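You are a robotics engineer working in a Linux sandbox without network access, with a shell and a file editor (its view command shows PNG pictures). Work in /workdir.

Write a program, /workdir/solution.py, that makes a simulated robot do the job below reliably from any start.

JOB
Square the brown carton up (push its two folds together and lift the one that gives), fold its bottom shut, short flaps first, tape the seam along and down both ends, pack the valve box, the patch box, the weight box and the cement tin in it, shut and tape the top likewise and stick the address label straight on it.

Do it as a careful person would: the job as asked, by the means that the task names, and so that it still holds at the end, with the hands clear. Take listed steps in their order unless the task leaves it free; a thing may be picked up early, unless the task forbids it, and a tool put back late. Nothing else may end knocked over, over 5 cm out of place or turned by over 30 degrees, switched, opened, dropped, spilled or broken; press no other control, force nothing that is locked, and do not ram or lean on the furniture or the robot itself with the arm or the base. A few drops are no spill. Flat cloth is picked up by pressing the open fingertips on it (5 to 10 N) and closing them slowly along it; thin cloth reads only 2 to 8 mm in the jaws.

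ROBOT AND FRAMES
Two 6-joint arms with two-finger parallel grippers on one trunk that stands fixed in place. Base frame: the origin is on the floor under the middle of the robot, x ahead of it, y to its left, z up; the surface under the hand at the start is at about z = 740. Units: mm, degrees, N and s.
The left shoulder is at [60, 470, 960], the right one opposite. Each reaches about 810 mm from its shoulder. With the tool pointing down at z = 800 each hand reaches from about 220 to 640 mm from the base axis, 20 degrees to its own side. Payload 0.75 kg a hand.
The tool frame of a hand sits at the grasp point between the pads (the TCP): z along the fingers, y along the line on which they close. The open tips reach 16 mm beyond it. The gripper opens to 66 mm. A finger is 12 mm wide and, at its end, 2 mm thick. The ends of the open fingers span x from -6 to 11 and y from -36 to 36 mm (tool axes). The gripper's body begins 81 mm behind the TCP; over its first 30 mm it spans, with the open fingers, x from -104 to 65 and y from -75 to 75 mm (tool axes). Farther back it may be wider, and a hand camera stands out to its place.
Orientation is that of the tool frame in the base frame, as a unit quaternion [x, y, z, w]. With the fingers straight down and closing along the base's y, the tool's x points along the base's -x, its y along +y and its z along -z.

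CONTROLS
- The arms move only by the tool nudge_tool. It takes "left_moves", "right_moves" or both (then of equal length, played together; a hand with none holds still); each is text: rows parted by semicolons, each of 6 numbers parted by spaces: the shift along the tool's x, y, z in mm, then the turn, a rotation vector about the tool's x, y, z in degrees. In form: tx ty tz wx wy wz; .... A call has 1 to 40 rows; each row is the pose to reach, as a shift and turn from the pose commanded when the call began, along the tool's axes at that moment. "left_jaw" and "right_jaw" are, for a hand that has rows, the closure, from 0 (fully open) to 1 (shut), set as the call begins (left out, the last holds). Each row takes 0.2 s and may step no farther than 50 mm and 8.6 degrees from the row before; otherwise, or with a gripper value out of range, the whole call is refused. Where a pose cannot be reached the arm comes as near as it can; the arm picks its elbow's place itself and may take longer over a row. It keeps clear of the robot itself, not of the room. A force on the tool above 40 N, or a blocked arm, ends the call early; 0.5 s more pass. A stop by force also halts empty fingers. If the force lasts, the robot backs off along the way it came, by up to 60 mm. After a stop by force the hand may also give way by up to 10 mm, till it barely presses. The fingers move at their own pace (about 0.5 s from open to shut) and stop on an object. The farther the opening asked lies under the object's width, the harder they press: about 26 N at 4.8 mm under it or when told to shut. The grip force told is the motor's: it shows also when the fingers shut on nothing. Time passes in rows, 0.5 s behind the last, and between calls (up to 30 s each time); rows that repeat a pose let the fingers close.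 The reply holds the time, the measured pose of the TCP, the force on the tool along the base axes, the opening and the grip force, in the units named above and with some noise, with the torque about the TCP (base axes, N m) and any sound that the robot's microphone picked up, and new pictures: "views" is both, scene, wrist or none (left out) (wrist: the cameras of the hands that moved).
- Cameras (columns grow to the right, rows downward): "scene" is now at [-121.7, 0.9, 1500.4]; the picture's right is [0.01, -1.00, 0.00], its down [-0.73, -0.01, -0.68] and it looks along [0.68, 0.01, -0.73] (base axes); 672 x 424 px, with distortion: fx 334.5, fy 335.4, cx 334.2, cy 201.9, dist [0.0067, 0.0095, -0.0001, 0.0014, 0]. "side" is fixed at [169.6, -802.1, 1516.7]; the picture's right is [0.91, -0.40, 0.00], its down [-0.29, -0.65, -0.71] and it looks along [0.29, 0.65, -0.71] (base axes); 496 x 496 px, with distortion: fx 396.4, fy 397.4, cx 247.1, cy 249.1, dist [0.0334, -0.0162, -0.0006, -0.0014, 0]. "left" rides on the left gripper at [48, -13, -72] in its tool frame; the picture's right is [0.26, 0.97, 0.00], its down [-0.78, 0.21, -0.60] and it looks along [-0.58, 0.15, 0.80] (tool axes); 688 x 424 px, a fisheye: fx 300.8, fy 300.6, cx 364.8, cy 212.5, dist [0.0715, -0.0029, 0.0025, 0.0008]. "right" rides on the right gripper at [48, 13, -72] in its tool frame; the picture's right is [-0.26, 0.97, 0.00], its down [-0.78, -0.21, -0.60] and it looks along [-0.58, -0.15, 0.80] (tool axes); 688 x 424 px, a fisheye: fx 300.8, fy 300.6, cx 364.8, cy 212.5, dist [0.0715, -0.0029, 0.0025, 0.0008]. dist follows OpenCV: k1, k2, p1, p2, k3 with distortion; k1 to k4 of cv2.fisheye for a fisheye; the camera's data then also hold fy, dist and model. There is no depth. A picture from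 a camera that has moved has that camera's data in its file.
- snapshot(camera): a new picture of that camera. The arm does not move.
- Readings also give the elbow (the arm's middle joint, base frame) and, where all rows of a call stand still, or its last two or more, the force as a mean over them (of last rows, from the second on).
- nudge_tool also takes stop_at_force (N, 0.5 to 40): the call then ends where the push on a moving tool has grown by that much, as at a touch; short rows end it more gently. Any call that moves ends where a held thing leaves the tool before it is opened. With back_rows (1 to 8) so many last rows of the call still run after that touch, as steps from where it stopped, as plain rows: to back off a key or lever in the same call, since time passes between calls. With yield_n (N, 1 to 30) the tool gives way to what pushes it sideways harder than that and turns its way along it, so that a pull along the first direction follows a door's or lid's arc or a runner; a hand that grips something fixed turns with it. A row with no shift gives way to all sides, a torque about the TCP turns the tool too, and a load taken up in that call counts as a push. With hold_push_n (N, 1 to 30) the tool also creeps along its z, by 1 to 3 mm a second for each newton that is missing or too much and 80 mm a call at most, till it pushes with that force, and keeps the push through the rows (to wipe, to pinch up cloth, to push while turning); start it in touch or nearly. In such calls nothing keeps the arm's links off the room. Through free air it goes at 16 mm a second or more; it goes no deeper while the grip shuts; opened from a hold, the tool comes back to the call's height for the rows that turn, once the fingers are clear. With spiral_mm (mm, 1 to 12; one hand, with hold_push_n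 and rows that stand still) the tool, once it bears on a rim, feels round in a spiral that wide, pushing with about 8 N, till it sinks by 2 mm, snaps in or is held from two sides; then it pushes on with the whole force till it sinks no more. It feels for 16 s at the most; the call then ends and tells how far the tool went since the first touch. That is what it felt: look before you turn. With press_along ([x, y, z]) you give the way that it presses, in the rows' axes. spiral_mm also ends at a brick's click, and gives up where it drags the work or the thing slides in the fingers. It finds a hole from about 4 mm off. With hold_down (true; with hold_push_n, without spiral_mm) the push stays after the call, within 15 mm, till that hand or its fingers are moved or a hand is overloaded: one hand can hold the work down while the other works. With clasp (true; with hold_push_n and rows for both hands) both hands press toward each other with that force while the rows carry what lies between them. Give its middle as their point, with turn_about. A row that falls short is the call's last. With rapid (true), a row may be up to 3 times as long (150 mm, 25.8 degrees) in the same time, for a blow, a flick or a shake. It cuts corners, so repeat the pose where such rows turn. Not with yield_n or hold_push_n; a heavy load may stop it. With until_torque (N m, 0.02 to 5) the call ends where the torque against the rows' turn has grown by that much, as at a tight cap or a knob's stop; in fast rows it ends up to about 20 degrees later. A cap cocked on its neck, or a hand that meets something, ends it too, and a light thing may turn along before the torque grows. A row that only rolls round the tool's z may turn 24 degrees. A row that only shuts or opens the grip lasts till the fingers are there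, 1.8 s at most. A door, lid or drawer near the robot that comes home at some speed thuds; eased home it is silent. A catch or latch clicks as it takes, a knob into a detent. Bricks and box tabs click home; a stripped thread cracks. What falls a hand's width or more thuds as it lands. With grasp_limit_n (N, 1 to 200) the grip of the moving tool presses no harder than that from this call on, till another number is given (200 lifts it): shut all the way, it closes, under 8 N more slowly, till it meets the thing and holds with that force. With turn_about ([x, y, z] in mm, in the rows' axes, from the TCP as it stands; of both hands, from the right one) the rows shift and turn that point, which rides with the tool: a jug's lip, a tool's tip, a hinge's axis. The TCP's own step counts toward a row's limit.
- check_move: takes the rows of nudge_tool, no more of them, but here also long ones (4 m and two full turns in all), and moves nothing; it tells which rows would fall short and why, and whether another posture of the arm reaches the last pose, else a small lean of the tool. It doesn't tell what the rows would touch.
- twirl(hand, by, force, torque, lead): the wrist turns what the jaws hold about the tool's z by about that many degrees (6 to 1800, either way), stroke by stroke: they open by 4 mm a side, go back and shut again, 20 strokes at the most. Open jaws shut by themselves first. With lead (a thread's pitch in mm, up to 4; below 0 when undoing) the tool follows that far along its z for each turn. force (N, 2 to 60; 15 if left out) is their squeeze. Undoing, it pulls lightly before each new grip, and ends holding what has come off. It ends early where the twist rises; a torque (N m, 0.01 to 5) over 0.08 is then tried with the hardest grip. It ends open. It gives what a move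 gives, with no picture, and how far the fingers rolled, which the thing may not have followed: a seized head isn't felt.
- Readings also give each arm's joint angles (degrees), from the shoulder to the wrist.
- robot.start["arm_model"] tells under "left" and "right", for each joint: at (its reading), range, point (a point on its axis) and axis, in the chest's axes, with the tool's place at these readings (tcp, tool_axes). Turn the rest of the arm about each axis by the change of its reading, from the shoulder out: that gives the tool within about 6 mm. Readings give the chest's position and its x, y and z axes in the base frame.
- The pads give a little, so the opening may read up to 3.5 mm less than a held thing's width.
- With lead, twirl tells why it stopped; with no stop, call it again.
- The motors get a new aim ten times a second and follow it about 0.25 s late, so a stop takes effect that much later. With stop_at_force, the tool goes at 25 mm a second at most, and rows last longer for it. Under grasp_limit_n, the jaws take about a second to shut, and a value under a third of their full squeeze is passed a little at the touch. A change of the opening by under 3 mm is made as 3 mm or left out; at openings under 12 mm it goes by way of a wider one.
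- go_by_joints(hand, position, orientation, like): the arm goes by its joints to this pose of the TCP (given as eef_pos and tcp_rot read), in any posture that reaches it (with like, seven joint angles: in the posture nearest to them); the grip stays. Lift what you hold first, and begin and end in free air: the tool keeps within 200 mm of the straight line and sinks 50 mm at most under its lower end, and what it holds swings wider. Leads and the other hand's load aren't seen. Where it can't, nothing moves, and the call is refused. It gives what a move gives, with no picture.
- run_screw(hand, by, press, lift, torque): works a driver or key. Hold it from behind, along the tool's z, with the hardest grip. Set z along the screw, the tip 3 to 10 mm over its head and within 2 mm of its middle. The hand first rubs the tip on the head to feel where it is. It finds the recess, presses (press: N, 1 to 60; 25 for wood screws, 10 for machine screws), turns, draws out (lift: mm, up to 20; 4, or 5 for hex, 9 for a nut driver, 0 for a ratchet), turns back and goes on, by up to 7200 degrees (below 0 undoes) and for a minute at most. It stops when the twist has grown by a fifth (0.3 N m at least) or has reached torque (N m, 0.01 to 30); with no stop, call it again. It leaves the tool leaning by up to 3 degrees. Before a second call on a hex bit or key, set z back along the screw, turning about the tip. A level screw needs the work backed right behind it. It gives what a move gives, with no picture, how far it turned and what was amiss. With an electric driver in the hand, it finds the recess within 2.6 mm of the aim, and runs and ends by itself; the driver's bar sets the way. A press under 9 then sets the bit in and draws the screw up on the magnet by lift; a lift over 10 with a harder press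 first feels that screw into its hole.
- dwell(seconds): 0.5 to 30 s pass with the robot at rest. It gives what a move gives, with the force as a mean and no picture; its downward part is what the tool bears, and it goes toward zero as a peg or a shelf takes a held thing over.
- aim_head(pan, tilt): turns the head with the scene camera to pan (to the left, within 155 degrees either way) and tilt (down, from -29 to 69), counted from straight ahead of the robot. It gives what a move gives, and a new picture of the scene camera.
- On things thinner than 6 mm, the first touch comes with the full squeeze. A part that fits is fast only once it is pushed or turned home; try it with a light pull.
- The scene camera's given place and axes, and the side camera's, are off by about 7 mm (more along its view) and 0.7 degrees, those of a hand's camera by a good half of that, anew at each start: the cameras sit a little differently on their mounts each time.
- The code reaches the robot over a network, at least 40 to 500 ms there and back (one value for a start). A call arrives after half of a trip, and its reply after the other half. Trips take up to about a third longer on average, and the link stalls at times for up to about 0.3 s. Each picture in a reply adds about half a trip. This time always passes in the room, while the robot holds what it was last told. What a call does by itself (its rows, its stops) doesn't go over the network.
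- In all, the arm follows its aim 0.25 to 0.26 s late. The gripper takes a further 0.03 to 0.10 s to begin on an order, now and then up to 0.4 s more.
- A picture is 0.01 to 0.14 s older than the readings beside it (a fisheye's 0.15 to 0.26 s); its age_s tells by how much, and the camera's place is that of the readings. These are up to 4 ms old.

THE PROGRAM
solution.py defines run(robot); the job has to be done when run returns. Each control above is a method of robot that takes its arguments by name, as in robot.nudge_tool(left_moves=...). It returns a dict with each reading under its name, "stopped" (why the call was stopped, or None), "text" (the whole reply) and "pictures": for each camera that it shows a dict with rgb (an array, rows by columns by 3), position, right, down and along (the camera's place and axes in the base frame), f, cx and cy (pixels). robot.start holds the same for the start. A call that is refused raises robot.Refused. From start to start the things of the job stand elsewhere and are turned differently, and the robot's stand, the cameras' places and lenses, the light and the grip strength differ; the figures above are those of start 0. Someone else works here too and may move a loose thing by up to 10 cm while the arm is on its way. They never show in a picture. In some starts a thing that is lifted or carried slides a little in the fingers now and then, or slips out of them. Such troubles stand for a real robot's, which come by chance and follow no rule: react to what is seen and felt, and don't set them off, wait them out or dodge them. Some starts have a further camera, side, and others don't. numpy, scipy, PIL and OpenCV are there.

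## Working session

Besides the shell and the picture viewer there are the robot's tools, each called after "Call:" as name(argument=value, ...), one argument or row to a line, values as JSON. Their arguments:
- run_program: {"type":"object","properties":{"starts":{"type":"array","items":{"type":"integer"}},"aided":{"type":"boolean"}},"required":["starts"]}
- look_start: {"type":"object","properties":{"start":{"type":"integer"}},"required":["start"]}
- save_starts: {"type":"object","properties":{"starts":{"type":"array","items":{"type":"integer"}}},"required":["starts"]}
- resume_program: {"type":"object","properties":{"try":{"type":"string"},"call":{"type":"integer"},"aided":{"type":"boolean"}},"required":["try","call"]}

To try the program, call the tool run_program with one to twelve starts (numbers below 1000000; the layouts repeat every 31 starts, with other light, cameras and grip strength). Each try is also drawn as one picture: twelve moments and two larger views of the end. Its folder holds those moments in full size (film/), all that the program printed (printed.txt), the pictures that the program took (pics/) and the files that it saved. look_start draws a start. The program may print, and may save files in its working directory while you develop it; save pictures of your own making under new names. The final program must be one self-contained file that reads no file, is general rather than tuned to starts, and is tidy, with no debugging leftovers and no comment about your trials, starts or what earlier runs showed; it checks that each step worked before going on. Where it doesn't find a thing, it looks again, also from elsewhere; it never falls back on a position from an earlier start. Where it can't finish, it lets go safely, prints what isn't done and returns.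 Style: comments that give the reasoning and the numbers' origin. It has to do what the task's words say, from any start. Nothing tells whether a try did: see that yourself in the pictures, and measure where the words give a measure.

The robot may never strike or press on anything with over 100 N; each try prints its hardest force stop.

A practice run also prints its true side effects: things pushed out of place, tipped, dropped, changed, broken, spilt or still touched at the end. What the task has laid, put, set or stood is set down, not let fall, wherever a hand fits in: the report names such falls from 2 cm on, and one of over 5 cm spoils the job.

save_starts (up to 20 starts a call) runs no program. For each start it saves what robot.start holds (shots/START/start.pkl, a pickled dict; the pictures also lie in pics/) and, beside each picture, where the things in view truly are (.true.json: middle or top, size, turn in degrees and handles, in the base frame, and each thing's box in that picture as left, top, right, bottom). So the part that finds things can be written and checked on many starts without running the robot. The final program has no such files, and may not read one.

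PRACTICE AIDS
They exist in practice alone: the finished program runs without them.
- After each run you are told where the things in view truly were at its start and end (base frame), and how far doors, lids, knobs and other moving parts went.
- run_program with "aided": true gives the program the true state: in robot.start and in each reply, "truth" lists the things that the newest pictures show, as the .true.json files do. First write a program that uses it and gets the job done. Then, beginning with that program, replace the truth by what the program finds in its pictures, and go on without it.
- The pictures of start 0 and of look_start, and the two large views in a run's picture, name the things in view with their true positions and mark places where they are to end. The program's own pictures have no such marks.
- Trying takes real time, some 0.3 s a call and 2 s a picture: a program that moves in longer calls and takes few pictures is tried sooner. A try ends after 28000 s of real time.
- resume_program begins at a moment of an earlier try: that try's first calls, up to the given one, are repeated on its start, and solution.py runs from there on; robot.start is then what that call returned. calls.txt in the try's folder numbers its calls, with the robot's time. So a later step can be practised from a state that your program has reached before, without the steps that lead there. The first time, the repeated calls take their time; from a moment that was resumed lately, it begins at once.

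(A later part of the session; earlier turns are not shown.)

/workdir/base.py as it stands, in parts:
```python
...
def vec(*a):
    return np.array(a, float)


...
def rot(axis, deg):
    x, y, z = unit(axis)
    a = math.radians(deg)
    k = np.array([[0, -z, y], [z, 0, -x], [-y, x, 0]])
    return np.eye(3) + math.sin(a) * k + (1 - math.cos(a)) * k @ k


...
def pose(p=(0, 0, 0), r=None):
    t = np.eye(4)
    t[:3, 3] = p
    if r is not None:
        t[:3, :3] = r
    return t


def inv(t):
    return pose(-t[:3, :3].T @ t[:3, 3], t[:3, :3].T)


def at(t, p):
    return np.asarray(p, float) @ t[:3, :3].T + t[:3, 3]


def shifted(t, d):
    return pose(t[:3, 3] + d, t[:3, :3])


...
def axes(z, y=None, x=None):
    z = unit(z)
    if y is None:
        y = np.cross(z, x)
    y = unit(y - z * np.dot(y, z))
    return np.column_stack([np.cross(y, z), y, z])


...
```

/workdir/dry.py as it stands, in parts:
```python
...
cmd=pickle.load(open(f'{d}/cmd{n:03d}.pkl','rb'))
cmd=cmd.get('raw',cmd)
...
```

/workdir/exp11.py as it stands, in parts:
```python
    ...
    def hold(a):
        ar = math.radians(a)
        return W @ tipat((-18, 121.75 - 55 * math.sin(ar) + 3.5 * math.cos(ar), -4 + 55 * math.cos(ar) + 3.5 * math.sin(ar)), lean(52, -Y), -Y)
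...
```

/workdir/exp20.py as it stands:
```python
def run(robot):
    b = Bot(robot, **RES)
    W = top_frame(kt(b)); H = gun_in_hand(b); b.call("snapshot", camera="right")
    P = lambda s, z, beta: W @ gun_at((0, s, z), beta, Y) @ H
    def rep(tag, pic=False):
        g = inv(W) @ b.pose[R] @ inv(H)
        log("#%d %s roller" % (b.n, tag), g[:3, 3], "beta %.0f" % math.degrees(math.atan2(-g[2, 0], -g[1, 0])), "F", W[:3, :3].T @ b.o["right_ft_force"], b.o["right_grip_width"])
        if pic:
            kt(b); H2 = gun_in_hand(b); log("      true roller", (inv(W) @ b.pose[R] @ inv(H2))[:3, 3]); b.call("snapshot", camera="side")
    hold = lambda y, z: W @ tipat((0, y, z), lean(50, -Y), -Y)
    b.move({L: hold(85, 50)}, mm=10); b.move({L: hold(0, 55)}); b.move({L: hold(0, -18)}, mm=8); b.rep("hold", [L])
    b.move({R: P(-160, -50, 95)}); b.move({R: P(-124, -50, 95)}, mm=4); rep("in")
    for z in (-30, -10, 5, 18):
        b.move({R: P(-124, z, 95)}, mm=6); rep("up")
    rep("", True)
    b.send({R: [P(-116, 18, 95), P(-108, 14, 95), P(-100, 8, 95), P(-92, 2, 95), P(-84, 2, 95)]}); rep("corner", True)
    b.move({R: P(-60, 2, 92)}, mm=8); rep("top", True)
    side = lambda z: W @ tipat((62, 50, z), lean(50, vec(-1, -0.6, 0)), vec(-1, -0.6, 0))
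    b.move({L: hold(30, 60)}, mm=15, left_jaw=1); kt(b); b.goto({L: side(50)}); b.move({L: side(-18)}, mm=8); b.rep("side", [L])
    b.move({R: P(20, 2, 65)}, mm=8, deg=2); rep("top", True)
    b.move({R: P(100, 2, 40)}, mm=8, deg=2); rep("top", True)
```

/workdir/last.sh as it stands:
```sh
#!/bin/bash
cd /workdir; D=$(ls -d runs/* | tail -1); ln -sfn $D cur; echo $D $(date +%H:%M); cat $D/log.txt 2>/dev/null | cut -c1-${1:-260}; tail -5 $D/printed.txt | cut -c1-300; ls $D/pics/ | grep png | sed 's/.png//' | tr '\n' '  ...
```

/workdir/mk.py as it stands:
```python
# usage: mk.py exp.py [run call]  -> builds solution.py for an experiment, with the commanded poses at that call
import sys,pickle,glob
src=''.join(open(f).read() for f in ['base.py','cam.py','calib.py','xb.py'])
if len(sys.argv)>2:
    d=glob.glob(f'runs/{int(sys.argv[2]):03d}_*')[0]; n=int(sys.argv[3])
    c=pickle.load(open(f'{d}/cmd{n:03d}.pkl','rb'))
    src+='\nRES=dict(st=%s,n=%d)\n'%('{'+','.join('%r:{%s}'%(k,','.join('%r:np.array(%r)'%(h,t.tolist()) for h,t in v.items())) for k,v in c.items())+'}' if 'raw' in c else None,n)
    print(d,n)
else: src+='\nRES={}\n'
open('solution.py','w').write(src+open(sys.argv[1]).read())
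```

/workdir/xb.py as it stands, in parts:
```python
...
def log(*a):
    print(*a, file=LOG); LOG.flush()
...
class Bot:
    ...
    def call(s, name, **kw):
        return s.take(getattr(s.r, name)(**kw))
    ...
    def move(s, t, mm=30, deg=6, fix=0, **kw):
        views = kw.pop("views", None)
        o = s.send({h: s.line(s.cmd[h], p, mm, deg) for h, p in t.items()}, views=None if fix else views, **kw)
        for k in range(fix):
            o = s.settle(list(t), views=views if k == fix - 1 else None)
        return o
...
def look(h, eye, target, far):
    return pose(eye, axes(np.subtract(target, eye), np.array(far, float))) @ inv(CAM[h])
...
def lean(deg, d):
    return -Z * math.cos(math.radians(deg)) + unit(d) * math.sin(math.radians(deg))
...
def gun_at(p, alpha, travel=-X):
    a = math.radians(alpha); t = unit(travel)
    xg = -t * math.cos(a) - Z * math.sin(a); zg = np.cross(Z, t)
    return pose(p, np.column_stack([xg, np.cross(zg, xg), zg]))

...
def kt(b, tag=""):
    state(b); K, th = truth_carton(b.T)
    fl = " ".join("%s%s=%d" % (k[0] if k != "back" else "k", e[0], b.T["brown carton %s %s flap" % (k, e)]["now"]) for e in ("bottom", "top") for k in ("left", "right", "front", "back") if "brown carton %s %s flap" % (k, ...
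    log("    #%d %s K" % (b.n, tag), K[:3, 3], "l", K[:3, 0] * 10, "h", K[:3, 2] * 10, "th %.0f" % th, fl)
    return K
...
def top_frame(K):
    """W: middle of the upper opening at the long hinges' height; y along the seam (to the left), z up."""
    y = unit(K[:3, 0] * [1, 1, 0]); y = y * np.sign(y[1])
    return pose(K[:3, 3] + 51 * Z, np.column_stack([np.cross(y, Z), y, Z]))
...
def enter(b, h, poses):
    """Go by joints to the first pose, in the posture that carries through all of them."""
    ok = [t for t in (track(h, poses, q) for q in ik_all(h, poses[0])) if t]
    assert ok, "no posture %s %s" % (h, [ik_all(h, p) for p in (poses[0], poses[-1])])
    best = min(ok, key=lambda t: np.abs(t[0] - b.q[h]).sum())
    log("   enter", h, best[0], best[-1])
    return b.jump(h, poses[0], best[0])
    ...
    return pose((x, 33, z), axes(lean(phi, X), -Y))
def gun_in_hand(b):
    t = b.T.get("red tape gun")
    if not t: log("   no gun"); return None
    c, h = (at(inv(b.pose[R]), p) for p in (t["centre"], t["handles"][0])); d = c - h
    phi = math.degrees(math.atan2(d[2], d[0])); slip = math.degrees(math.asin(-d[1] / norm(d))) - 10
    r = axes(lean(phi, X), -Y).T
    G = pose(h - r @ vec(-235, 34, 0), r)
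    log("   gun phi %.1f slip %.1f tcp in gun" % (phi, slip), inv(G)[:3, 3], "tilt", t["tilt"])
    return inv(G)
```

View /workdir/start0/pics/000_scene.png

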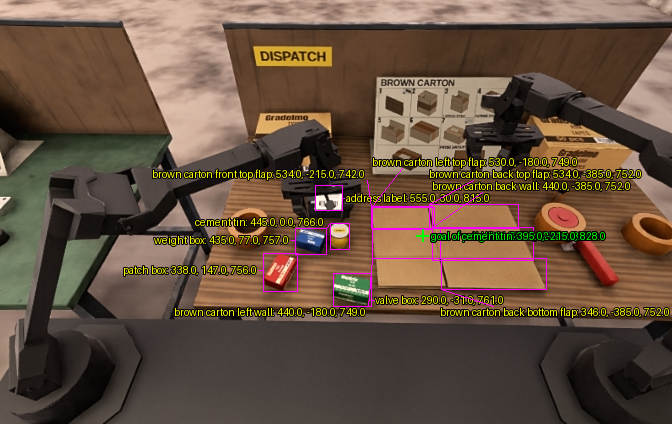

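```bash
cd /workdir && ./last.sh; ls cur cur/film; cat exp18.py exp15.py exp19.py; cat calib.py cam.py exp12.py dev.py
```

```text
runs/048_start8 20:49
    #191  K [ 424.8 -189.4  876.2] l [-6.1  8.   0. ] h [ -0.   0. -10.] th 89 lb=89 rb=89 fb=90 kb=90 lt=0 ft=0
   enter right [ -2.7  16.2  63.5  30.2  71.  -40.5] [ 78.3  17.4  81.  -51.1  70.8  41.7]
#196 start roller [   1.7 -162.8  -48.9] beta 95 F [  3.   -2.7 -10.6] 21.8
   gun phi 50.9 slip 0.2 tcp in gun [-203.2   29.9  -10.5] tilt 93
#197 in roller [  -1.5 -138.2  -50.5] beta 95 F [ 13.9 -10.3  -1.2] 21.8
#198 in roller [  -1.6 -134.7  -52.3] beta 94 F [15.5 -9.8 -0.5] 21.8
#199 in roller [  -1.5 -130.1  -51.2] beta 93 F [ 14.3 -12.1  -0.9] 21.8
    #200  K [ 424.9 -189.3  876.1] l [-6.1  8.   0. ] h [ -0.   0. -10.] th 89 lb=89 rb=89 fb=90 kb=90 lt=0
   gun phi 51.1 slip 1.5 tcp in gun [-202.6   31.1  -10.6] tilt 93
['brown carton', 'valve box', 'brown carton inside', 'patch box', 'weight box', 'cement tin', 'address label', 'brown carton left bottom flap', 'brown carton left wall', 'red tape gun', 'brown carton front bottom flap', 'brown carton back bottom flap', 'brown 
#201 up roller [  -4.1 -128.6  -33.5] beta 93 F [  1.3  -4.1 -12.4] 22.1
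#202 up roller [  -3.4 -127.8  -12.9] beta 93 F [  2.1  -3.9 -12.2] 22.1
  #203 ['heard: rip']
#203 corner roller [  -4.5 -108.6    0.4] beta 92 F [ 13.9 -13.4   2.6] 23.1
    #204  K [ 422.4 -185.9  879.9] l [-6.   8.  -0.3] h [  0.2  -0.2 -10. ] th 89 lb=90 rb=90 fb=90 kb=90 lt=0 ft=0
   gun phi 50.5 slip 5.9 tcp in gun [-204.3   34.2  -10.7] tilt 92
#206 top roller [ -3.9 -51.8  -2. ] beta 87 F [15.1 -7.2  1.3] 26.4
    #207  K [ 392.  -145.   876.1] l [-6.1  7.9  0. ] h [ -0.   0. -10.] th 89 lb=89 rb=89 fb=90 kb=90 lt=0
   gun phi 46.5 slip 8.7 tcp in gun [-207.2   39.   -10.7] tilt 84
['brown carton', 'valve box', 'brown carton inside', 'patch box', 'weight box', 'cement tin', 'address label', 'brown carton left bottom flap', 'brown carton front bottom flap', 'brown carton back bottom flap', 'red tape gun', 'brown carton left wall', 'brown 
236_right 237_scene 242_scene 246_scene 250_scene 251_side 253_scene 254_side 255_left cur:
calls.txt
cmd191.pkl
cmd192.pkl
cmd193.pkl
cmd194.pkl
cmd195.pkl
cmd196.pkl
cmd197.pkl
cmd198.pkl
cmd199.pkl
cmd200.pkl
cmd201.pkl
cmd202.pkl
cmd203.pkl
cmd204.pkl
cmd205.pkl
cmd206.pkl
cmd207.pkl
cmd208.pkl
cmd209.pkl
film
film.png
log.txt
obs191.pkl
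obs192.pkl
obs193.pkl
obs194.pkl
obs195.pkl
obs196.pkl
obs197.pkl
obs198.pkl
obs199.pkl
obs200.pkl
obs201.pkl
obs202.pkl
obs203.pkl
obs204.pkl
obs205.pkl
obs206.pkl
obs207.pkl
obs208.pkl
obs209.pkl
pics
printed.txt
solution.py

cur/film:
00_197s.png
01_208s.png
02_221s.png
03_246s.png
04_259s.png
05_273s.png
06_289s.png
07_299s.png
08_308s.png
09_318s.png
10_321s.png
11_322s.png
def run(robot):
    b = Bot(robot, **RES)
    b.goto({L: shifted(b.cmd[L], vec(0, 120, 100)), R: shifted(b.cmd[R], vec(0, -40, 120))}, left_jaw=0)
    W = top_frame(kt(b))
    wedge = lambda z: W @ tipat((5, 0, z), lean(10, X), -X)
    def pinch(s, e, a, depth=22, up=1):
        ar = math.radians(a); d = vec(-s * math.sin(ar), 0, math.cos(ar))
        return W @ tipat(long_pt(s, a, 66, e * (120 - depth), 0), -e * Y, up * d)
    A = lambda a, depth=22: pinch(1, 1, a, depth, -1)
    B = lambda a, depth=22: pinch(-1, -1, a, depth, -1)
    b.goto({R: wedge(110)}, right_jaw=0)
    W1 = pose((430, -185, 927), rot(Z, 38)); enter(b, L, [A(0, -40)] + [A(a) for a in list(range(0, 91, 10)) + [70, 45]] + [blend(W, W1, f) @ inv(W) @ A(45) for f in np.linspace(0, 1, 8)])
    b.move({R: wedge(45)}, fix=1)
    b.move({R: wedge(-16)}, mm=6)
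    b.jaw(R, b.o["right_grip_width"] - 2.5, 2)
    b.move({R: wedge(-33)}, mm=4); b.rep("wedged", [R]); W = top_frame(kt(b))
    b.move({L: A(0)}, mm=15); b.jaw(L, 0); b.rep("pinch", [L]); kt(b)
    through(b, [{L: A(a)} for a in range(0, 26, 5)]); b.rep("25")
    through(b, [{L: A(a)} for a in range(30, 56, 5)]); b.rep("55")
    b.jaw(R, 10); kt(b)
    b.move({R: shifted(b.cmd[R], -130 * b.cmd[R][:3, 2])}, mm=15); kt(b)
    through(b, [{L: A(a)} for a in range(60, 86, 5)]); W = top_frame(kt(b)); b.rep("95", [L])
    b.move({R: shifted(b.cmd[R], vec(0, -160, 0))}, right_jaw=0)
    enter(b, R, [B(0, -40)] + [B(a) for a in range(0, 91, 10)])
    b.move({R: B(0)}, mm=15); b.jaw(R, 0); b.rep("pinch", [R]); kt(b)
    through(b, [{R: B(a)} for a in range(0, 46, 5)]); b.rep("45")
    through(b, [{R: B(a)} for a in range(50, 86, 5)]); b.rep("95")
    b.call("dwell", seconds=3)
    b.send({L: [A(a) for a in range(80, 44, -5)], R: [B(a) for a in range(80, 44, -5)]}); kt(b)
    b.jaw(R, 30); b.move({R: pinch(-1, -1, 45, -40, -1)}, mm=15)
    b.move({R: shifted(b.cmd[R], vec(0, -10, 80))}, right_jaw=J(50)); b.jump(R, pose((400, -430, 950), axes(lean(30, X), -Y)))
    W1 = pose((430, -185, 927), rot(Z, 38))
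    rel = inv(W) @ b.cmd[L]
    b.send({L: [blend(W, W1, f) @ rel for f in np.linspace(0, 1, 16)[1:]]}); W = top_frame(kt(b))
    b.jaw(L, 30); b.move({L: A(45, -40)}, mm=15)
    hold = lambda z: W @ tipat((0, 85, z), lean(45, -Y), -Y)
    b.move({L: shifted(b.cmd[L], vec(0, 20, 50))}, left_jaw=0)
    enter(b, L, [hold(90), hold(40), hold(-10)])
    b.move({L: hold(55)}); b.move({L: hold(-14)}, mm=8); b.rep("hold", [L]); W = top_frame(kt(b))
    G = gun_frame(dict(centre=[493, -432, 769], yaw=31)); H = grip2(35, -192); g = G @ H
    enter(b, R, [shifted(g, 110 * Z), g])
    b.move({R: shifted(g, 40 * Z)}, fix=1); b.move({R: g}, mm=10, fix=1); b.rep("at", [R])
    b.jaw(R, 0); b.rep("shut", [R])
    for dz in (40, 50, 60, 60):
        b.move({R: shifted(b.cmd[R], dz * Z)}, mm=10, views="scene"); b.rep("lift", [R]); H = gun_in_hand(b)
    b.call("snapshot", camera="side"); b.call("snapshot", camera="right")
def run(robot):
    b = Bot(robot, **RES)
    b.goto({L: shifted(b.cmd[L], vec(0, 120, 100)), R: shifted(b.cmd[R], vec(0, -40, 120))}, left_jaw=0)
    W = top_frame(kt(b))
    wedge = lambda z: W @ tipat((5, 0, z), lean(10, X), -X)
    def pinch(s, e, a, depth=22, up=1):
        ar = math.radians(a); d = vec(-s * math.sin(ar), 0, math.cos(ar))
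        return W @ tipat(long_pt(s, a, 66, e * (120 - depth), 0), -e * Y, up * d)
    A = lambda a, depth=22: pinch(1, 1, a, depth)
    B = lambda a, depth=22: pinch(-1, -1, a, depth, -1)
    b.goto({R: wedge(110)}, right_jaw=0)
    enter(b, L, [A(0, -40)] + [A(a) for a in range(0, 91, 10)])
    b.move({R: wedge(45)}, fix=1)
    b.move({R: wedge(-16)}, mm=6)
    b.jaw(R, b.o["right_grip_width"] - 2.5, 2)
    b.move({R: wedge(-33)}, mm=4); b.rep("wedged", [R]); W = top_frame(kt(b))
    b.move({L: A(0)}, mm=15, views="wrist"); b.jaw(L, 0); b.rep("pinch", [L]); kt(b)
    through(b, [{L: A(a)} for a in range(0, 26, 5)]); kt(b); b.rep("25")
    through(b, [{L: A(a)} for a in range(30, 56, 5)]); kt(b); b.rep("55")
    b.jaw(R, 10); kt(b)
    b.move({R: shifted(b.cmd[R], -130 * b.cmd[R][:3, 2])}, mm=15); kt(b)
    through(b, [{L: A(a)} for a in range(60, 96, 5)]); W = top_frame(kt(b)); b.rep("95", [L])
    b.move({R: shifted(b.cmd[R], vec(0, -160, 0))}, right_jaw=0)
    enter(b, R, [B(0, -40)] + [B(a) for a in range(0, 91, 10)])
    b.move({R: B(0)}, mm=15); b.jaw(R, 0); b.rep("pinch", [R]); kt(b)
    through(b, [{R: B(a)} for a in range(0, 46, 5)]); kt(b); b.rep("45")
    through(b, [{R: B(a)} for a in range(50, 96, 5)]); kt(b); b.rep("95"); b.call("snapshot", camera="side")
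    b.call("dwell", seconds=3)
    b.send({L: [A(a) for a in range(90, 44, -5)], R: [B(a) for a in range(90, 44, -5)]}); kt(b)
    b.send({L: [A(45)] * 3, R: [B(45)] * 3}, left_jaw=J(30), right_jaw=J(30)); kt(b)
    b.move({L: A(45, -40), R: B(45, -40)}, mm=15); kt(b)
def run(robot):
    b = Bot(robot, **RES)
    W = top_frame(kt(b)); H = grip2(48.5, -192.5, -6.5)
    P = lambda s, z, beta: W @ gun_at((0, s, z), beta, Y) @ H
    def rep(tag):
        g = inv(W) @ b.pose[R] @ inv(H)
        log("#%d %s roller" % (b.n, tag), g[:3, 3], "beta %.0f" % math.degrees(math.atan2(-g[2, 0], -g[1, 0])), "F", W[:3, :3].T @ b.o["right_ft_force"], b.o["right_grip_width"])
    path = [P(-200, -50, 95), P(-135, -50, 95), P(-135, 12, 95), P(-60, 12, 80), P(0, 12, 65), P(60, 12, 50), P(135, 12, 38), P(135, -50, 38), P(135, -50, 58)]
    b.move({R: shifted(b.cmd[R], 120 * Z)})
    enter(b, R, [P(-220, 20, 95)] + path)
    b.move({R: P(-165, -50, 95)}, fix=2, views="scene"); rep("start"); gun_in_hand(b)
    for s in (-140, -130, -120):
        b.move({R: P(s, -50, 95)}, mm=4); rep("in")
    kt(b); gun_in_hand(b); log(list(b.T))
    for z in (-30, -10):
        b.move({R: P(-120, z, 95)}, mm=6); rep("up")
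    b.send({R: [P(-122 - 2 * math.cos(a), 2 * math.sin(a), 95) for a in np.linspace(0, 1.57, 4)] + [P(s, 4, 95) for s in range(-115, -89, 6)]}); rep("corner"); kt(b); gun_in_hand(b)
    b.call("snapshot", camera="side")
    b.move({R: P(-30, 4, 90)}, mm=8); rep("top"); kt(b); gun_in_hand(b); log(list(b.T))
    b.call("snapshot", camera="side"); b.call("snapshot", camera="left")


SURVEY = ((330, 330, 960, 0.0, 0.0, -60), (450, 380, 930, 0.6, -0.2, 0), (460, 200, 1000, 0.5, 0.9, 60),
          (300, 170, 930, 0.1, 0.7, -50), (380, 150, 1010, 0.0, 0.3, 40), (500, 280, 980, 0.9, 0.4, -40),
          (300, 400, 900, 0.3, 0.5, 70), (400, 260, 900, -0.1, 0.0, 10))


def survey_pose(hand, k):
    x, y, z, ahead, inward, roll = SURVEY[k]
    m = MIRROR[hand]
    return pose((x, -m * y, z), axes(vec(ahead, m * inward, -1), Y) @ rot(Z, m * roll))


def small(p):
    return pose(p[:3], rotv(p[3:6]))


class Calibration:
    def __init__(self, x=None):
        self.x = np.zeros(30) if x is None else np.array(x, float)

    def offsets(self, hand):
        return self.x[:6] if hand == L else self.x[12:18]

    def camera(self, name, given, q):
        if name == "scene":
            return given @ small(self.x[24:])
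        p = self.x[:12] if name == L else self.x[12:24]
        return fk(name, q + p[:6]) @ inv(fk(name, q)) @ given @ small(p[6:])

    def fit(self, shots):
        """shots: (camera name, view as given, joint readings)."""
        sift = cv2.SIFT_create(1500, contrastThreshold=0.02)
        found = []
        for name, view, _ in shots:
            points, words = sift.detectAndCompute(cv2.cvtColor(view.rgb, cv2.COLOR_RGB2GRAY), None)
            found.append((view.ray([p.pt for p in points]) @ view.pose[:3, :3], words))
        first, second, rays_a, rays_b = [], [], [], []
        for i in range(len(shots)):
            for j in range(i):
                pairs = [a for a, b in cv2.BFMatcher().knnMatch(found[i][1], found[j][1], k=2) if a.distance < 0.75 * b.distance]
                a, b = found[i][0][[p.queryIdx for p in pairs]], found[j][0][[p.trainIdx for p in pairs]]
                keep = (a[:, 2] > 0.3) & (b[:, 2] > 0.3) & (np.linalg.norm(a - b, axis=1) > 0.01)
                a, b = a[keep], b[keep]
                if len(a) < 15:
                    continue
                agree = cv2.findEssentialMat(a[:, :2] / a[:, 2:], b[:, :2] / b[:, 2:], np.eye(3), cv2.RANSAC, 0.999, 0.004)[1]
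                keep = np.flatnonzero(agree.ravel()) if agree is not None else []
                if len(keep) >= 12:
                    keep = keep[::1 + len(keep) // 80]
                    first += [i] * len(keep)
                    second += [j] * len(keep)
                    rays_a.append(a[keep])
                    rays_b.append(b[keep])
        rays_a, rays_b = np.vstack(rays_a), np.vstack(rays_b)
        arm = [0.7] * 3 + [4.0] * 3 + [4.0] * 3 + [0.3] * 3
        spread = np.array(arm + arm + [6.0] * 3 + [0.6] * 3)

        def misses(x):
            c = np.array([Calibration(x).camera(name, view.pose, q) for name, view, q in shots])
            a = np.einsum("nij,nj->ni", c[first, :3, :3], rays_a)
            b = np.einsum("nij,nj->ni", c[second, :3, :3], rays_b)
            base = c[second, :3, 3] - c[first, :3, 3]
            na, nb = np.cross(base, a), np.cross(base, b)
            return 300 * np.sum(na * b, 1) / np.sqrt(np.sum(na * na + nb * nb, 1))

        for scale in (8.0, 2.0, 0.5):
            self.x = least_squares(lambda x: np.r_[scale * np.arcsinh(misses(x) / scale) if scale > 4 else
                                                   scale * np.tanh(misses(x) / scale / 2) * 2, 0.7 * x / spread],
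                                   self.x, max_nfev=20).x
        e = np.abs(misses(self.x))
        kinds = [tuple(sorted((shots[i][0][0], shots[j][0][0]))) for i, j in zip(first, second)]
        self.report = {"".join(k): (int(sum(a == k for a in kinds)), round(float(np.median(e[[a == k for a in kinds]])), 2)) for k in set(kinds)}
        return float(np.median(e))


class View:
    """One picture with its camera model."""

    def __init__(self, pic):
        self.rgb = pic["rgb"]
        u, _, vt = np.linalg.svd(np.column_stack([pic["right"], pic["down"], pic["along"]]))
        self.pose = pose(pic["position"], u @ vt)
        self.f = vec(pic["f"], pic.get("fy", pic["f"]))
        self.c = vec(pic["cx"], pic["cy"])
        self.k = np.array(pic.get("dist", np.zeros(5)), float)
        self.fisheye = pic.get("model") == "fisheye"

    @property
    def eye(self):
        return self.pose[:3, 3]

    def _bend(self, a):
        k = self.k
        return a * (1 + k[0] * a ** 2 + k[1] * a ** 4 + k[2] * a ** 6 + k[3] * a ** 8)

    def _warp(self, x, y):
        k = self.k
        r2 = np.minimum(x * x + y * y, 4.0)
        g = 1 + k[0] * r2 + k[1] * r2 ** 2 + k[4] * r2 ** 3
        return (x * g + 2 * k[2] * x * y + k[3] * (r2 + 2 * x * x),
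                y * g + k[2] * (r2 + 2 * y * y) + 2 * k[3] * x * y)

    def pixel(self, points):
        p = at(inv(self.pose), points)
        x, y, z = p[..., 0], p[..., 1], p[..., 2]
        if self.fisheye:
            r = np.hypot(x, y) + 1e-9
            g = self._bend(np.minimum(np.arctan2(r, z), 1.7)) / r
            u, v = x * g, y * g
        else:
            z = np.maximum(z, 1.0)
            u, v = self._warp(x / z, y / z)
        return np.stack([u, v], -1) * self.f + self.c

    def ray(self, pixels):
        m = (np.asarray(pixels, float) - self.c) / self.f
        u, v = m[..., 0], m[..., 1]
        if self.fisheye:
            r = np.hypot(u, v) + 1e-9
            a = r.copy()
            for _ in range(12):
                a = a - 0.8 * (self._bend(a) - r)
            d = np.stack([u / r * np.sin(a), v / r * np.sin(a), np.cos(a)], -1)
        else:
            x, y = u.copy(), v.copy()
            for _ in range(8):
                a, b = self._warp(x, y)
                x, y = x + u - a, y + v - b
            d = np.stack([x, y, np.ones_like(x)], -1)
            d /= np.linalg.norm(d, axis=-1, keepdims=True)
        return d @ self.pose[:3, :3].T

    def on_plane(self, pixels, point, normal=Z):
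        d = self.ray(pixels)
        return self.eye + d * (np.dot(np.subtract(point, self.eye), normal) / (d @ normal))[..., None]

    def at_height(self, pixels, z):
        return self.on_plane(pixels, vec(0, 0, z))

    def sample(self, points, image=None):
        uv = self.pixel(points).astype(np.float32)
        return cv2.remap(self.rgb if image is None else image, uv[..., 0], uv[..., 1], cv2.INTER_LINEAR)
def run(robot):
    b = Bot(robot)
    shots = []
    for k in range(len(SURVEY)):
        b.goto({h: survey_pose(h, k) for h in (L, R)}, views="wrist")
        shots += [(h, View(b.pics[h]), b.q[h]) for h in (L, R)]
        if k == 1:
            b.call("aim_head", pan=-8, tilt=52); b.call("dwell", seconds=0.5); b.call("snapshot", camera="scene"); shots.append(("scene", View(b.pics["scene"]), None)); T = b.T
    c = Calibration(); t0 = time.time()
    log(c.fit(shots), c.report, time.time() - t0); log(c.x)
    pickle.dump(([(n, {k: v for k, v in vars(v).items()}, q) for n, v, q in shots], c.x, T), open("shots.pkl", "wb"))
exec(open('/workdir/base.py').read()); exec(open('/workdir/cam.py').read())
import json,glob,pickle,os,sys
from lt import truth,start
np.set_printoptions(precision=1,suppress=True,linewidth=200)
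def load(f):
    f=f[:-4] if f.endswith('.png') else f
    d=json.load(open(f+'.json')); d['rgb']=cv2.imread(f+'.png')[:,:,::-1].copy(); return View(d)
def ortho(v,z,x0,x1,y0,y1,s=2.0,grid=20):
    xs=np.arange(x1,x0,-1/s); ys=np.arange(y1,y0,-1/s)
    P=np.stack(np.broadcast_arrays(xs[:,None],ys[None,:],z*1.0),-1)
    im=v.sample(P)[:,:,::-1].copy()
    if grid:
        for x in range(int(np.ceil(x0/grid)*grid),int(x1),grid):
            r=min(int((x1-x)*s),im.shape[0]-1); im[r,::3]=(255,255,0); cv2.putText(im,str(x),(0,r),0,0.35,(0,255,255),1)
        for k,y in enumerate(range(int(np.ceil(y0/grid)*grid),int(y1),grid)):
            c=min(int((y1-y)*s),im.shape[1]-1); im[::3,c]=(255,255,0); cv2.putText(im,str(y),(c-12,10+10*(k%2)),0,0.35,(0,255,255),1)
    return im
def save(ims,name='a',cols=None):
    cols=cols or len(ims)
    h=max(i.shape[0] for i in ims); w=max(i.shape[1] for i in ims)
    ims=[cv2.copyMakeBorder(i,0,h-i.shape[0],0,w-i.shape[1],0) for i in ims]
    while len(ims)%cols: ims.append(np.zeros((h,w,3),np.uint8))
    cv2.imwrite(f'/workdir/v/{name}.png',np.vstack([np.hstack(ims[k:k+cols]) for k in range(0,len(ims),cols)]))
```

```bash
cd /workdir && cat mont.py; python3 mont.py v/a.png 2 1.0 cur/pics/251_side.png cur/pics/254_side.png cur/pics/255_left.png cur/pics/236_right.png; ls v; cat s2.py
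```

```text
import sys,cv2,numpy as np
# usage: mont.py out cols scale files...
out,cols,sc=sys.argv[1],int(sys.argv[2]),float(sys.argv[3])
ims=[]
for f in sys.argv[4:]:
    crop=None
    if ':' in f: f,c=f.split(':'); crop=[int(v) for v in c.split(',')]
    im=cv2.imread(f)
    if crop: im=im[crop[1]:crop[3],crop[0]:crop[2]]
    im=cv2.resize(im,None,fx=sc,fy=sc,interpolation=cv2.INTER_CUBIC if sc>1 else cv2.INTER_AREA)
    cv2.putText(im,f.split('/')[-1][:-4],(2,12),0,0.45,(0,255,255),1); ims.append(im)
h=max(i.shape[0] for i in ims); w=max(i.shape[1] for i in ims)
ims=[cv2.copyMakeBorder(i,0,h-i.shape[0],0,w-i.shape[1],0) for i in ims]
while len(ims)%cols: ims.append(np.zeros((h,w,3),np.uint8))
cv2.imwrite(out,np.vstack([np.hstack(ims[k:k+cols]) for k in range(0,len(ims),cols)]))
a.png
b.png
exec(open('s1.py').read().split("if __name__")[0])
def score2(ps):
    best=(-99,'')
    for q in ik_all(R,ps[0]):
        m=(99,'')
        for k,p in enumerate(ps):
            q2=ik(R,p,q)
            if q2 is None or np.abs(q2-q).max()>60: m=(-99,'x');break
            q=q2; w=links(R,q)[1]
            m=min(m,((q-Q_LO).min(),'lo%d@%d'%((q-Q_LO).argmin()+1,k)),((Q_HI-q).min(),'hi%d@%d'%((Q_HI-q).argmin()+1,k)),(q[2]-20,'far@%d'%k),(160-q[2],'near@%d'%k),(abs(q[4]),'sing@%d'%k),((w[0]-20)/4,'back@%d'%k))
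        best=max(best,m)
    return best
import sys
for phi,xg in ((-30,-190),(-15,-190),(0,-190),(15,-190),(30,-190),(45,-190),(60,-190)):
    res=[]
    for psi in range(0,106,15):
      for cx in (380,420,460):
        for cy in (-260,-200,-140,-80,-20):
          for fl in (1,-1):
            s=min(score2([g@pose((xg,33,-5),axes(lean(phi,X),Y*fl)) for g in path((cx,cy),psi,zt,95,60,38)]) for zt in (929,844))
            if s[0]>0: res.append((round(s[0]),s[1],psi,cx,cy,fl))
    print(phi,xg,len(res)); 
    for r in sorted(res)[::-1][:6]: print('   ',r)
```

View /workdir/v/a.png

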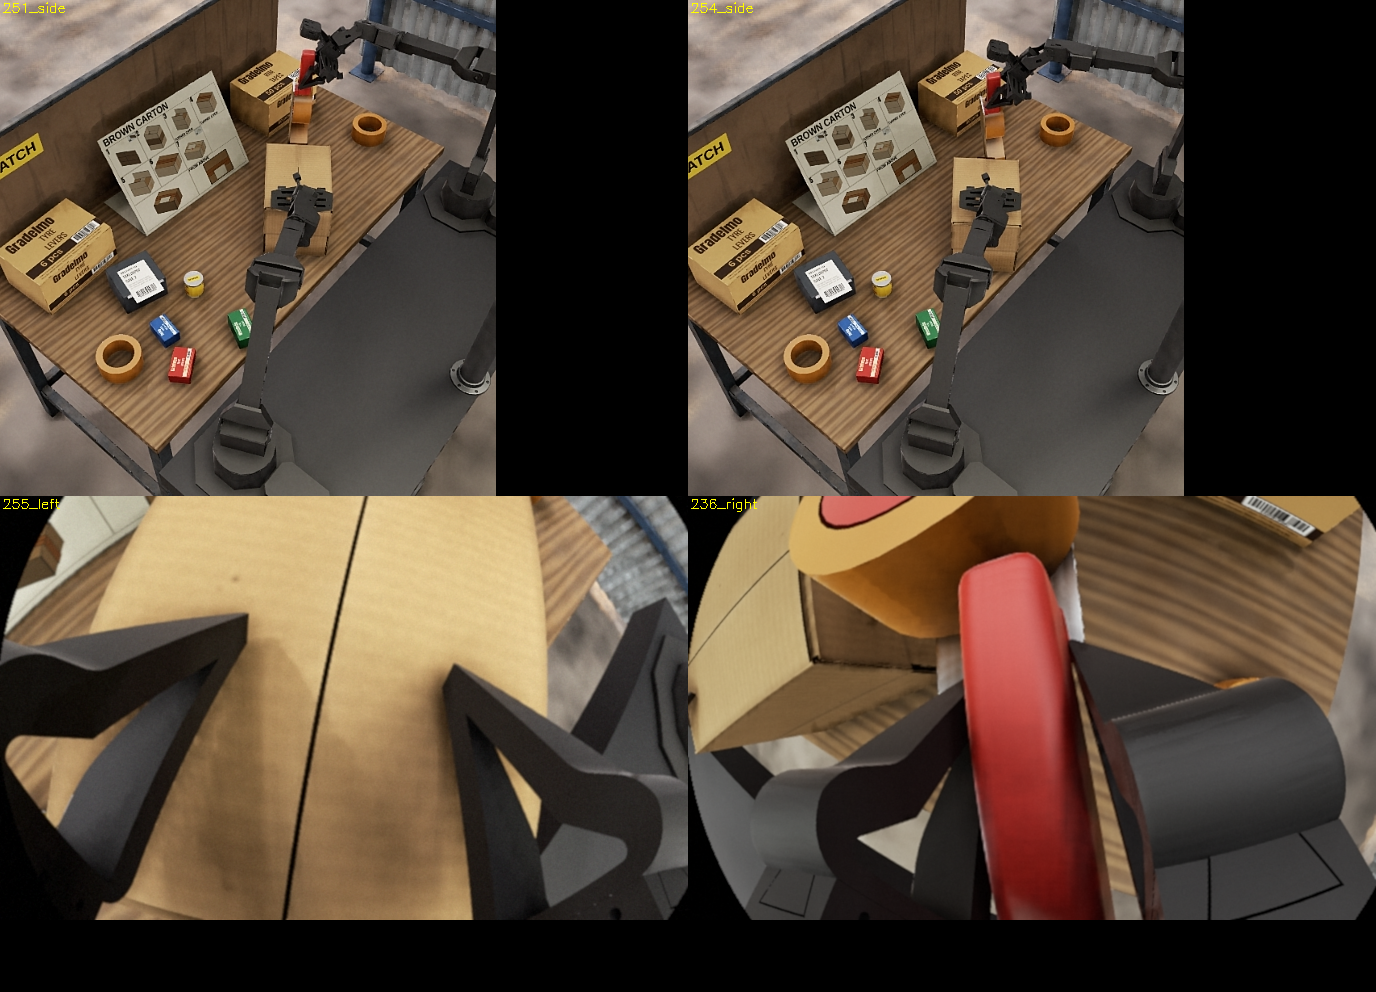

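```bash
cd /workdir && sed -i 's/hold = lambda y, z: W @ tipat((0, y, z), lean(50, -Y), -Y)/hold = lambda y, z: W @ tipat((0, y, z), lean(58, -Y), -Y)/; s/b.move({L: hold(0, 55)}); b.move({L: hold(0, -18)}, mm=8)/b.move({L: hold(15, 50)}); b.move({L: hold(15, -20)}, mm=8)/' exp20.py && python3 mk.py exp20.py 48 196 && python3 dry.py 48 196
```

```text
runs/048_start8 196
[(542, 'b.move({L: hold(30, 60)}, mm=15, left_jaw=1); kt(b); b.goto({L: side(50)}); b.move({L: side(-18)}, mm=8); b.re')] AssertionError('no ik left [[  -0.2   -0.9   -0.3  448.5]\n [  -0.6    0.4   -0.7 -100.7]\n [   0.8   -0.    -0.6  987.5]\n [   0.     0.     0.     1. ]]')
```

```bash
cd /workdir && python3 - <<'E'
s=open('exp20.py').read()
s=s[:s.index("    side = lambda")]
s+='''    b.move({L: hold(30, 60)}, mm=15); kt(b); b.move({L: hold(330, 120)}); b.call("snapshot", camera="side")
    W = top_frame(kt(b)); H = gun_in_hand(b)
    b.move({R: P(20, -3, 65)}, mm=8, deg=2); rep("top", True)
    b.move({R: P(100, -3, 40)}, mm=8, deg=2); rep("top", True)
'''
open('exp20.py','w').write(s)
E
python3 mk.py exp20.py 48 196 && python3 dry.py 48 196
```

```text
runs/048_start8 196
[(544, 'b.move({R: P(100, -3, 40)}, mm=8, deg=2); rep("top", True)')] AssertionError('path right row 14: [ 88.7  51.5  14.6 -55.7 100.5  18.2] -> None at [ 230.8   88.8 1101.5]')
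```

Call:
resume_program(
  try="048_start8",
  call=196,
  aided=true,
)

```text
start 8: the program ran to its end; ended at 344 s after 30 calls; force stops 0; side effects: depot gun is still touched; picture: runs/049_start8/film.png
truly, at the start (base frame, mm): brown carton middle [393.0, -13.0, 742.0], turned -90.0 degrees; valve box middle [305.0, 192.0, 761.0], turned -29.0 degrees; brown carton inside top [349.0, -13.0, 828.0], turned -90.0 degrees; patch box middle [346.0, 364.0, 756.0], turned -57.0 degrees; weight box middle [446.0, 322.0, 757.0], turned -13.0 degrees; cement tin middle [467.0, 173.0, 766.0], turned -117.0 degrees; address label middle [568.0, 277.0, 815.0], turned -107.0 degrees; brown carton left wall middle [394.0, 22.0, 749.0], turned to 2.0 degrees (shut 90.0, open 0.0); brown carton left bottom flap middle [304.0, 23.0, 749.0], turned to 0.0 degrees (shut 90.0, open 0.0); brown carton front bottom flap middle [300.0, -12.0, 742.0], turned to 0.0 degrees (shut 90.0, open 0.0); brown carton left top flap middle [484.0, 21.0, 749.0], turned to 0.0 degrees (shut 90.0, open 0.0); brown carton front top flap middle [487.0, -14.0, 742.0], turned to 0.0 degrees (shut 90.0, open 0.0); brown carton back wall middle [392.0, -183.0, 752.0], turned to 178.0 degrees (shut 90.0, open 0.0); brown carton back bottom flap middle [298.0, -182.0, 752.0], turned to 0.0 degrees (shut 90.0, open 0.0); spare tape roll middle [470.0, 450.0, 764.0], turned -90.0 degrees; brown carton back top flap middle [486.0, -184.0, 752.0], turned to 0.0 degrees (shut 90.0, open 0.0)
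truly, at the end (base frame, mm): brown carton middle [355.0, -241.0, 876.0], turned -53.0 degrees; valve box middle [299.0, 193.0, 761.0], turned -28.0 degrees; brown carton inside top [424.0, -189.0, 921.0], turned -53.0 degrees; patch box middle [346.0, 364.0, 756.0], turned -57.0 degrees; weight box middle [446.0, 322.0, 757.0], turned -13.0 degrees; cement tin middle [482.0, 173.0, 766.0], turned -120.0 degrees; address label middle [568.0, 277.0, 815.0], turned -107.0 degrees; red tape gun middle [317.0, -52.0, 1060.0], turned -56.0 degrees; brown carton left bottom flap middle [377.0, -128.0, 923.0], turned to 90.0 degrees (shut 90.0, open 0.0); brown carton left wall middle [352.0, -93.0, 876.0], turned to 89.0 degrees (shut 90.0, open 0.0); brown carton back bottom flap middle [461.0, -165.0, 927.0], turned to 90.3 degrees (shut 90.0, open 0.0); brown carton front bottom flap middle [389.0, -215.0, 927.0], turned to 90.3 degrees (shut 90.0, open 0.0); brown carton left top flap middle [352.0, -93.0, 787.0], turned to -0.1 degrees (shut 90.0, open 0.0); brown carton back wall middle [495.0, -139.0, 876.0], turned to 91.0 degrees (shut 90.0, open 0.0); brown carton right bottom flap middle [473.0, -252.0, 923.0], turned to 90.0 degrees (shut 90.0, open 0.0); brown carton back top flap middle [495.0, -139.0, 783.0], turned to 0.9 degrees (shut 90.0, open 0.0)
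truly, parts that move: brown carton left wall turns from 90 (shut) to 0 (open) degrees: 2 at the start, 2 to 89 on the way, 89 at the end; brown carton left bottom flap turns from 90 (shut) to 0 (open) degrees: 0 at the start, 0 to 90 on the way, 90 at the end; brown carton front bottom flap turns from 90 (shut) to 0 (open) degrees: 0 at the start, 0 to 90.3 on the way, 90.3 at the end; brown carton left top flap turns from 90 (shut) to 0 (open) degrees: 0 at the start, -0.1 to 0 on the way, -0.1 at the end; brown carton front top flap turns from 90 (shut) to 0 (open) degrees: 0 at the start, 0 to 0.8 on the way, 0.8 at the end; brown carton back wall turns from 90 (shut) to 0 (open) degrees: 178 at the start, 91 to 178 on the way, 91 at the end; brown carton back bottom flap turns from 90 (shut) to 0 (open) degrees: 0 at the start, 0 to 90.3 on the way, 90.3 at the end; brown carton back top flap turns from 90 (shut) to 0 (open) degrees: 0 at the start, 0 to 0.9 on the way, 0.9 at the end
```

```bash
cd /workdir && ./last.sh; python3 mont.py v/a.png 3 1.5 $(ls cur/pics/*side.png | tail -6 | sed 's/$/:150,0,450,300/')
```

```text
runs/049_start8 20:54
    #197  K [ 424.8 -189.4  876.2] l [-6.1  8.   0. ] h [ -0.   0. -10.] th 89 lb=89 rb=89 fb=90 kb=90 lt=0 ft=0
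   gun phi 48.9 slip 0.1 tcp in gun [-197.6   30.2  -13.3] tilt 90
#201 hold l at [ 410.6 -169.9  943.3] err [ 3.1 -3.2 27.7] [-2.7 -1.6 -0.3] F [2.2, -8.7, 13.5] w 65.7 0.1
#203 in roller [  -2.1 -135.   -51.4] beta 93 F [ 13.7 -11.4   0.3] 21.8
#204 up roller [  -3.4 -132.2  -32.9] beta 94 F [  2.3  -4.8 -12.1] 22.1
#205 up roller [  -3.  -131.9  -14.9] beta 94 F [  1.1  -3.5 -13.2] 22.1
#206 up roller [  -2.3 -129.     4.1] beta 94 F [ -7.4   2.8 -11. ] 22.1
#207 up roller [  -1.7 -122.2   15.9] beta 95 F [-14.    6.7 -12.7] 21.8
#207  roller [  -1.7 -122.2   15.9] beta 95 F [-14.    6.7 -12.7] 21.8
    #208  K [ 425.2 -190.   876.1] l [-6.  8.  0.] h [ -0.  -0. -10.] th 89 lb=90 rb=90 fb=90 kb=90 ft=0
   gun phi 48.7 slip 0.7 tcp in gun [-196.9   29.9  -13.1] tilt 89
      true roller [  -2.2 -122.6   16.7]
  #210 ['heard: rip']
#210 corner roller [  2.4 -83.4  10.3] beta 95 F [11.7 -7.4  9.3] 21.8
    #211  K [ 425.2 -190.   876.1] l [-6.  8.  0.] h [ -0.  -0. -10.] th 89 lb=90 rb=90 fb=90 kb=90 ft=0
   gun phi 47.5 slip -0.7 tcp in gun [-195.4   29.2  -13.3] tilt 90
      true roller [ -2.4 -84.5  12.6]
  #213 ['heard: rip']
#213 top roller [  3.1 -59.5  11.2] beta 92 F [12.1 -5.3  9.4] 21.8
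    #214  K [ 425.2 -190.   876.1] l [-6.  8.  0.] h [ -0.  -0. -10.] th 89 lb=90 rb=90 fb=90 kb=90 ft=0
   gun phi 47.4 slip -0.5 tcp in gun [-196.7   28.8  -13.7] tilt 90
      true roller [ -2.5 -60.9  12.2]
    #217  K [ 425.3 -190.   876.1] l [-6.  8.  0.] h [ -0.   0. -10.] th 89 lb=90 rb=90 fb=90 kb=90 lt=0
    #220  K [ 425.3 -190.   876.1] l [-6.  8.  0.] h [ -0.   0. -10.] th 89 lb=90 rb=90 fb=90 kb=90 lt=0
   gun phi 48.3 slip -0.6 tcp in gun [-196.    28.8  -13.5] tilt 90
  #221 ['heard: rip, rip']
#221 top roller [3.5 9.8 7.4] beta 63 F [-8.  -7.2 -0.2] 23.1
    #222  K [ 425.3 -190.   876.1] l [-6.  8.  0.] h [ -0.   0. -10.] th 89 lb=90 rb=90 fb=90 kb=90 lt=0
   gun phi 45.4 slip 6.1 tcp in gun [-196.4   36.7  -13.7] tilt 89
      true roller [-6.8 16.9  4.2]
  #224 ['heard: rip, rip, rip']
#224 top roller [-0.7 96.9  1.7] beta 39 F [-10.6 -14.   -2.6] 23.4
    #225  K [ 425.2 -190.   876.2] l [-6.  8.  0.] h [  0.   0. -10.] th 89 lb=90 rb=90 fb=90 kb=90 lt=0 kt=0
   gun phi 45.5 slip 6.3 tcp in gun [-196.1   37.3  -13.9] tilt 89
      true roller [-10.8 102.8  -4.3]
244_scene 245_scene 246_right 256_scene 257_side 259_scene 260_side 262_scene 263_side 265_scene 267_side 268_scene 270_scene 271_side 273_scene 274_side 
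```

View /workdir/v/a.png

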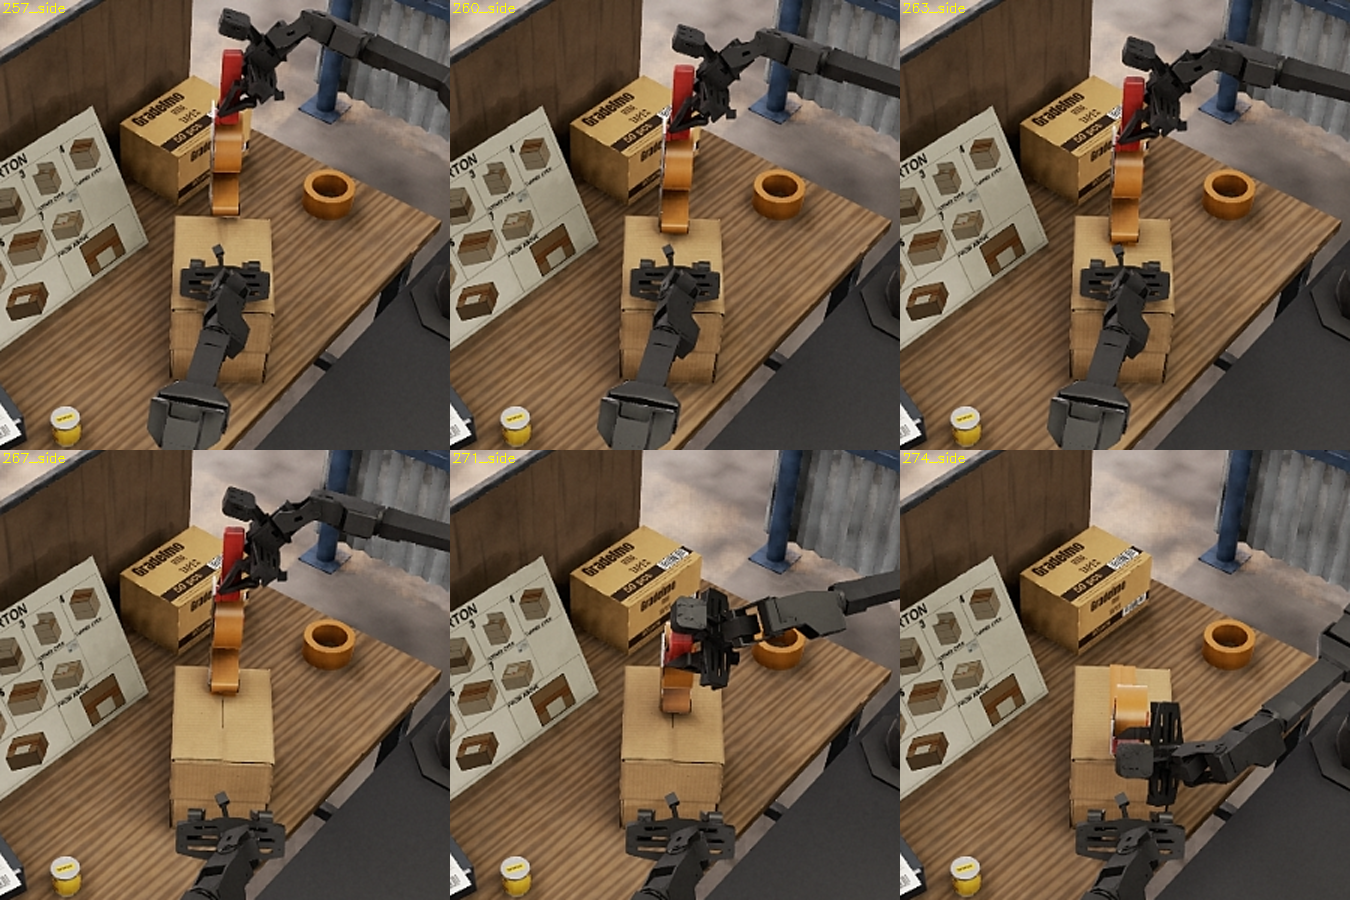

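```bash
cd /workdir
python3 - <<'E'
s=open('xb.py').read()
s=s.replace('''    r = axes(lean(phi, X), -Y).T
    G = pose''','''    r = axes(lean(phi, X), -Y).T @ rot(Z, -slip * SL)
    G = pose''').replace("def gun_in_hand(b):","def gun_in_hand(b, SL=0):")
open('xb.py','w').write(s)
E
cat > exp21.py <<'E'
def run(robot):
    b = Bot(robot, **RES)
    W = top_frame(kt(b)); H = pose((-196, 30, -13.5), axes(lean(46, X), -Y))
    P = lambda s, z, beta: W @ gun_at((0, s, z), beta, Y) @ H
    def rep(tag, pic=False):
        g = inv(W) @ b.pose[R] @ inv(H)
        log("#%d %s roller" % (b.n, tag), g[:3, 3], "beta %.0f" % math.degrees(math.atan2(-g[2, 0], -g[1, 0])), "F", W[:3, :3].T @ b.o["right_ft_force"], b.o["right_grip_width"])
        if pic:
            kt(b); H2 = gun_in_hand(b, -1); log("      true roller", (inv(W) @ b.pose[R] @ inv(H2))[:3, 3]); b.call("snapshot", camera="left")
    eye = at(W, (170, 250, -10)); 
    b.move({L: shifted(b.cmd[L], vec(30, 100, 0))})
    v = look(L, eye, at(W, (0, 135, -20)), -Z); enter(b, L, [v])
    rep("", True)
    b.move({R: P(135, -3, 38)}, mm=6); rep("end", True)
    b.move({R: P(150, -15, 36)}, mm=6); rep("over", True)
    b.move({R: P(145, -45, 36)}, mm=6); rep("down", True)
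    b.move({R: P(140, -85, 36)}, mm=6); rep("down", True)
    for beta in (46, 56, 66):
        b.move({R: P(140, -85, beta)}, deg=2); rep("cut", True)
    b.move({R: P(190, -85, 60)}, mm=8); rep("away", True)
    log(b.T.keys())
E
python3 mk.py exp21.py 49 225 && python3 dry.py 49 225
```

```text
runs/049_start8 225
dry ok
```

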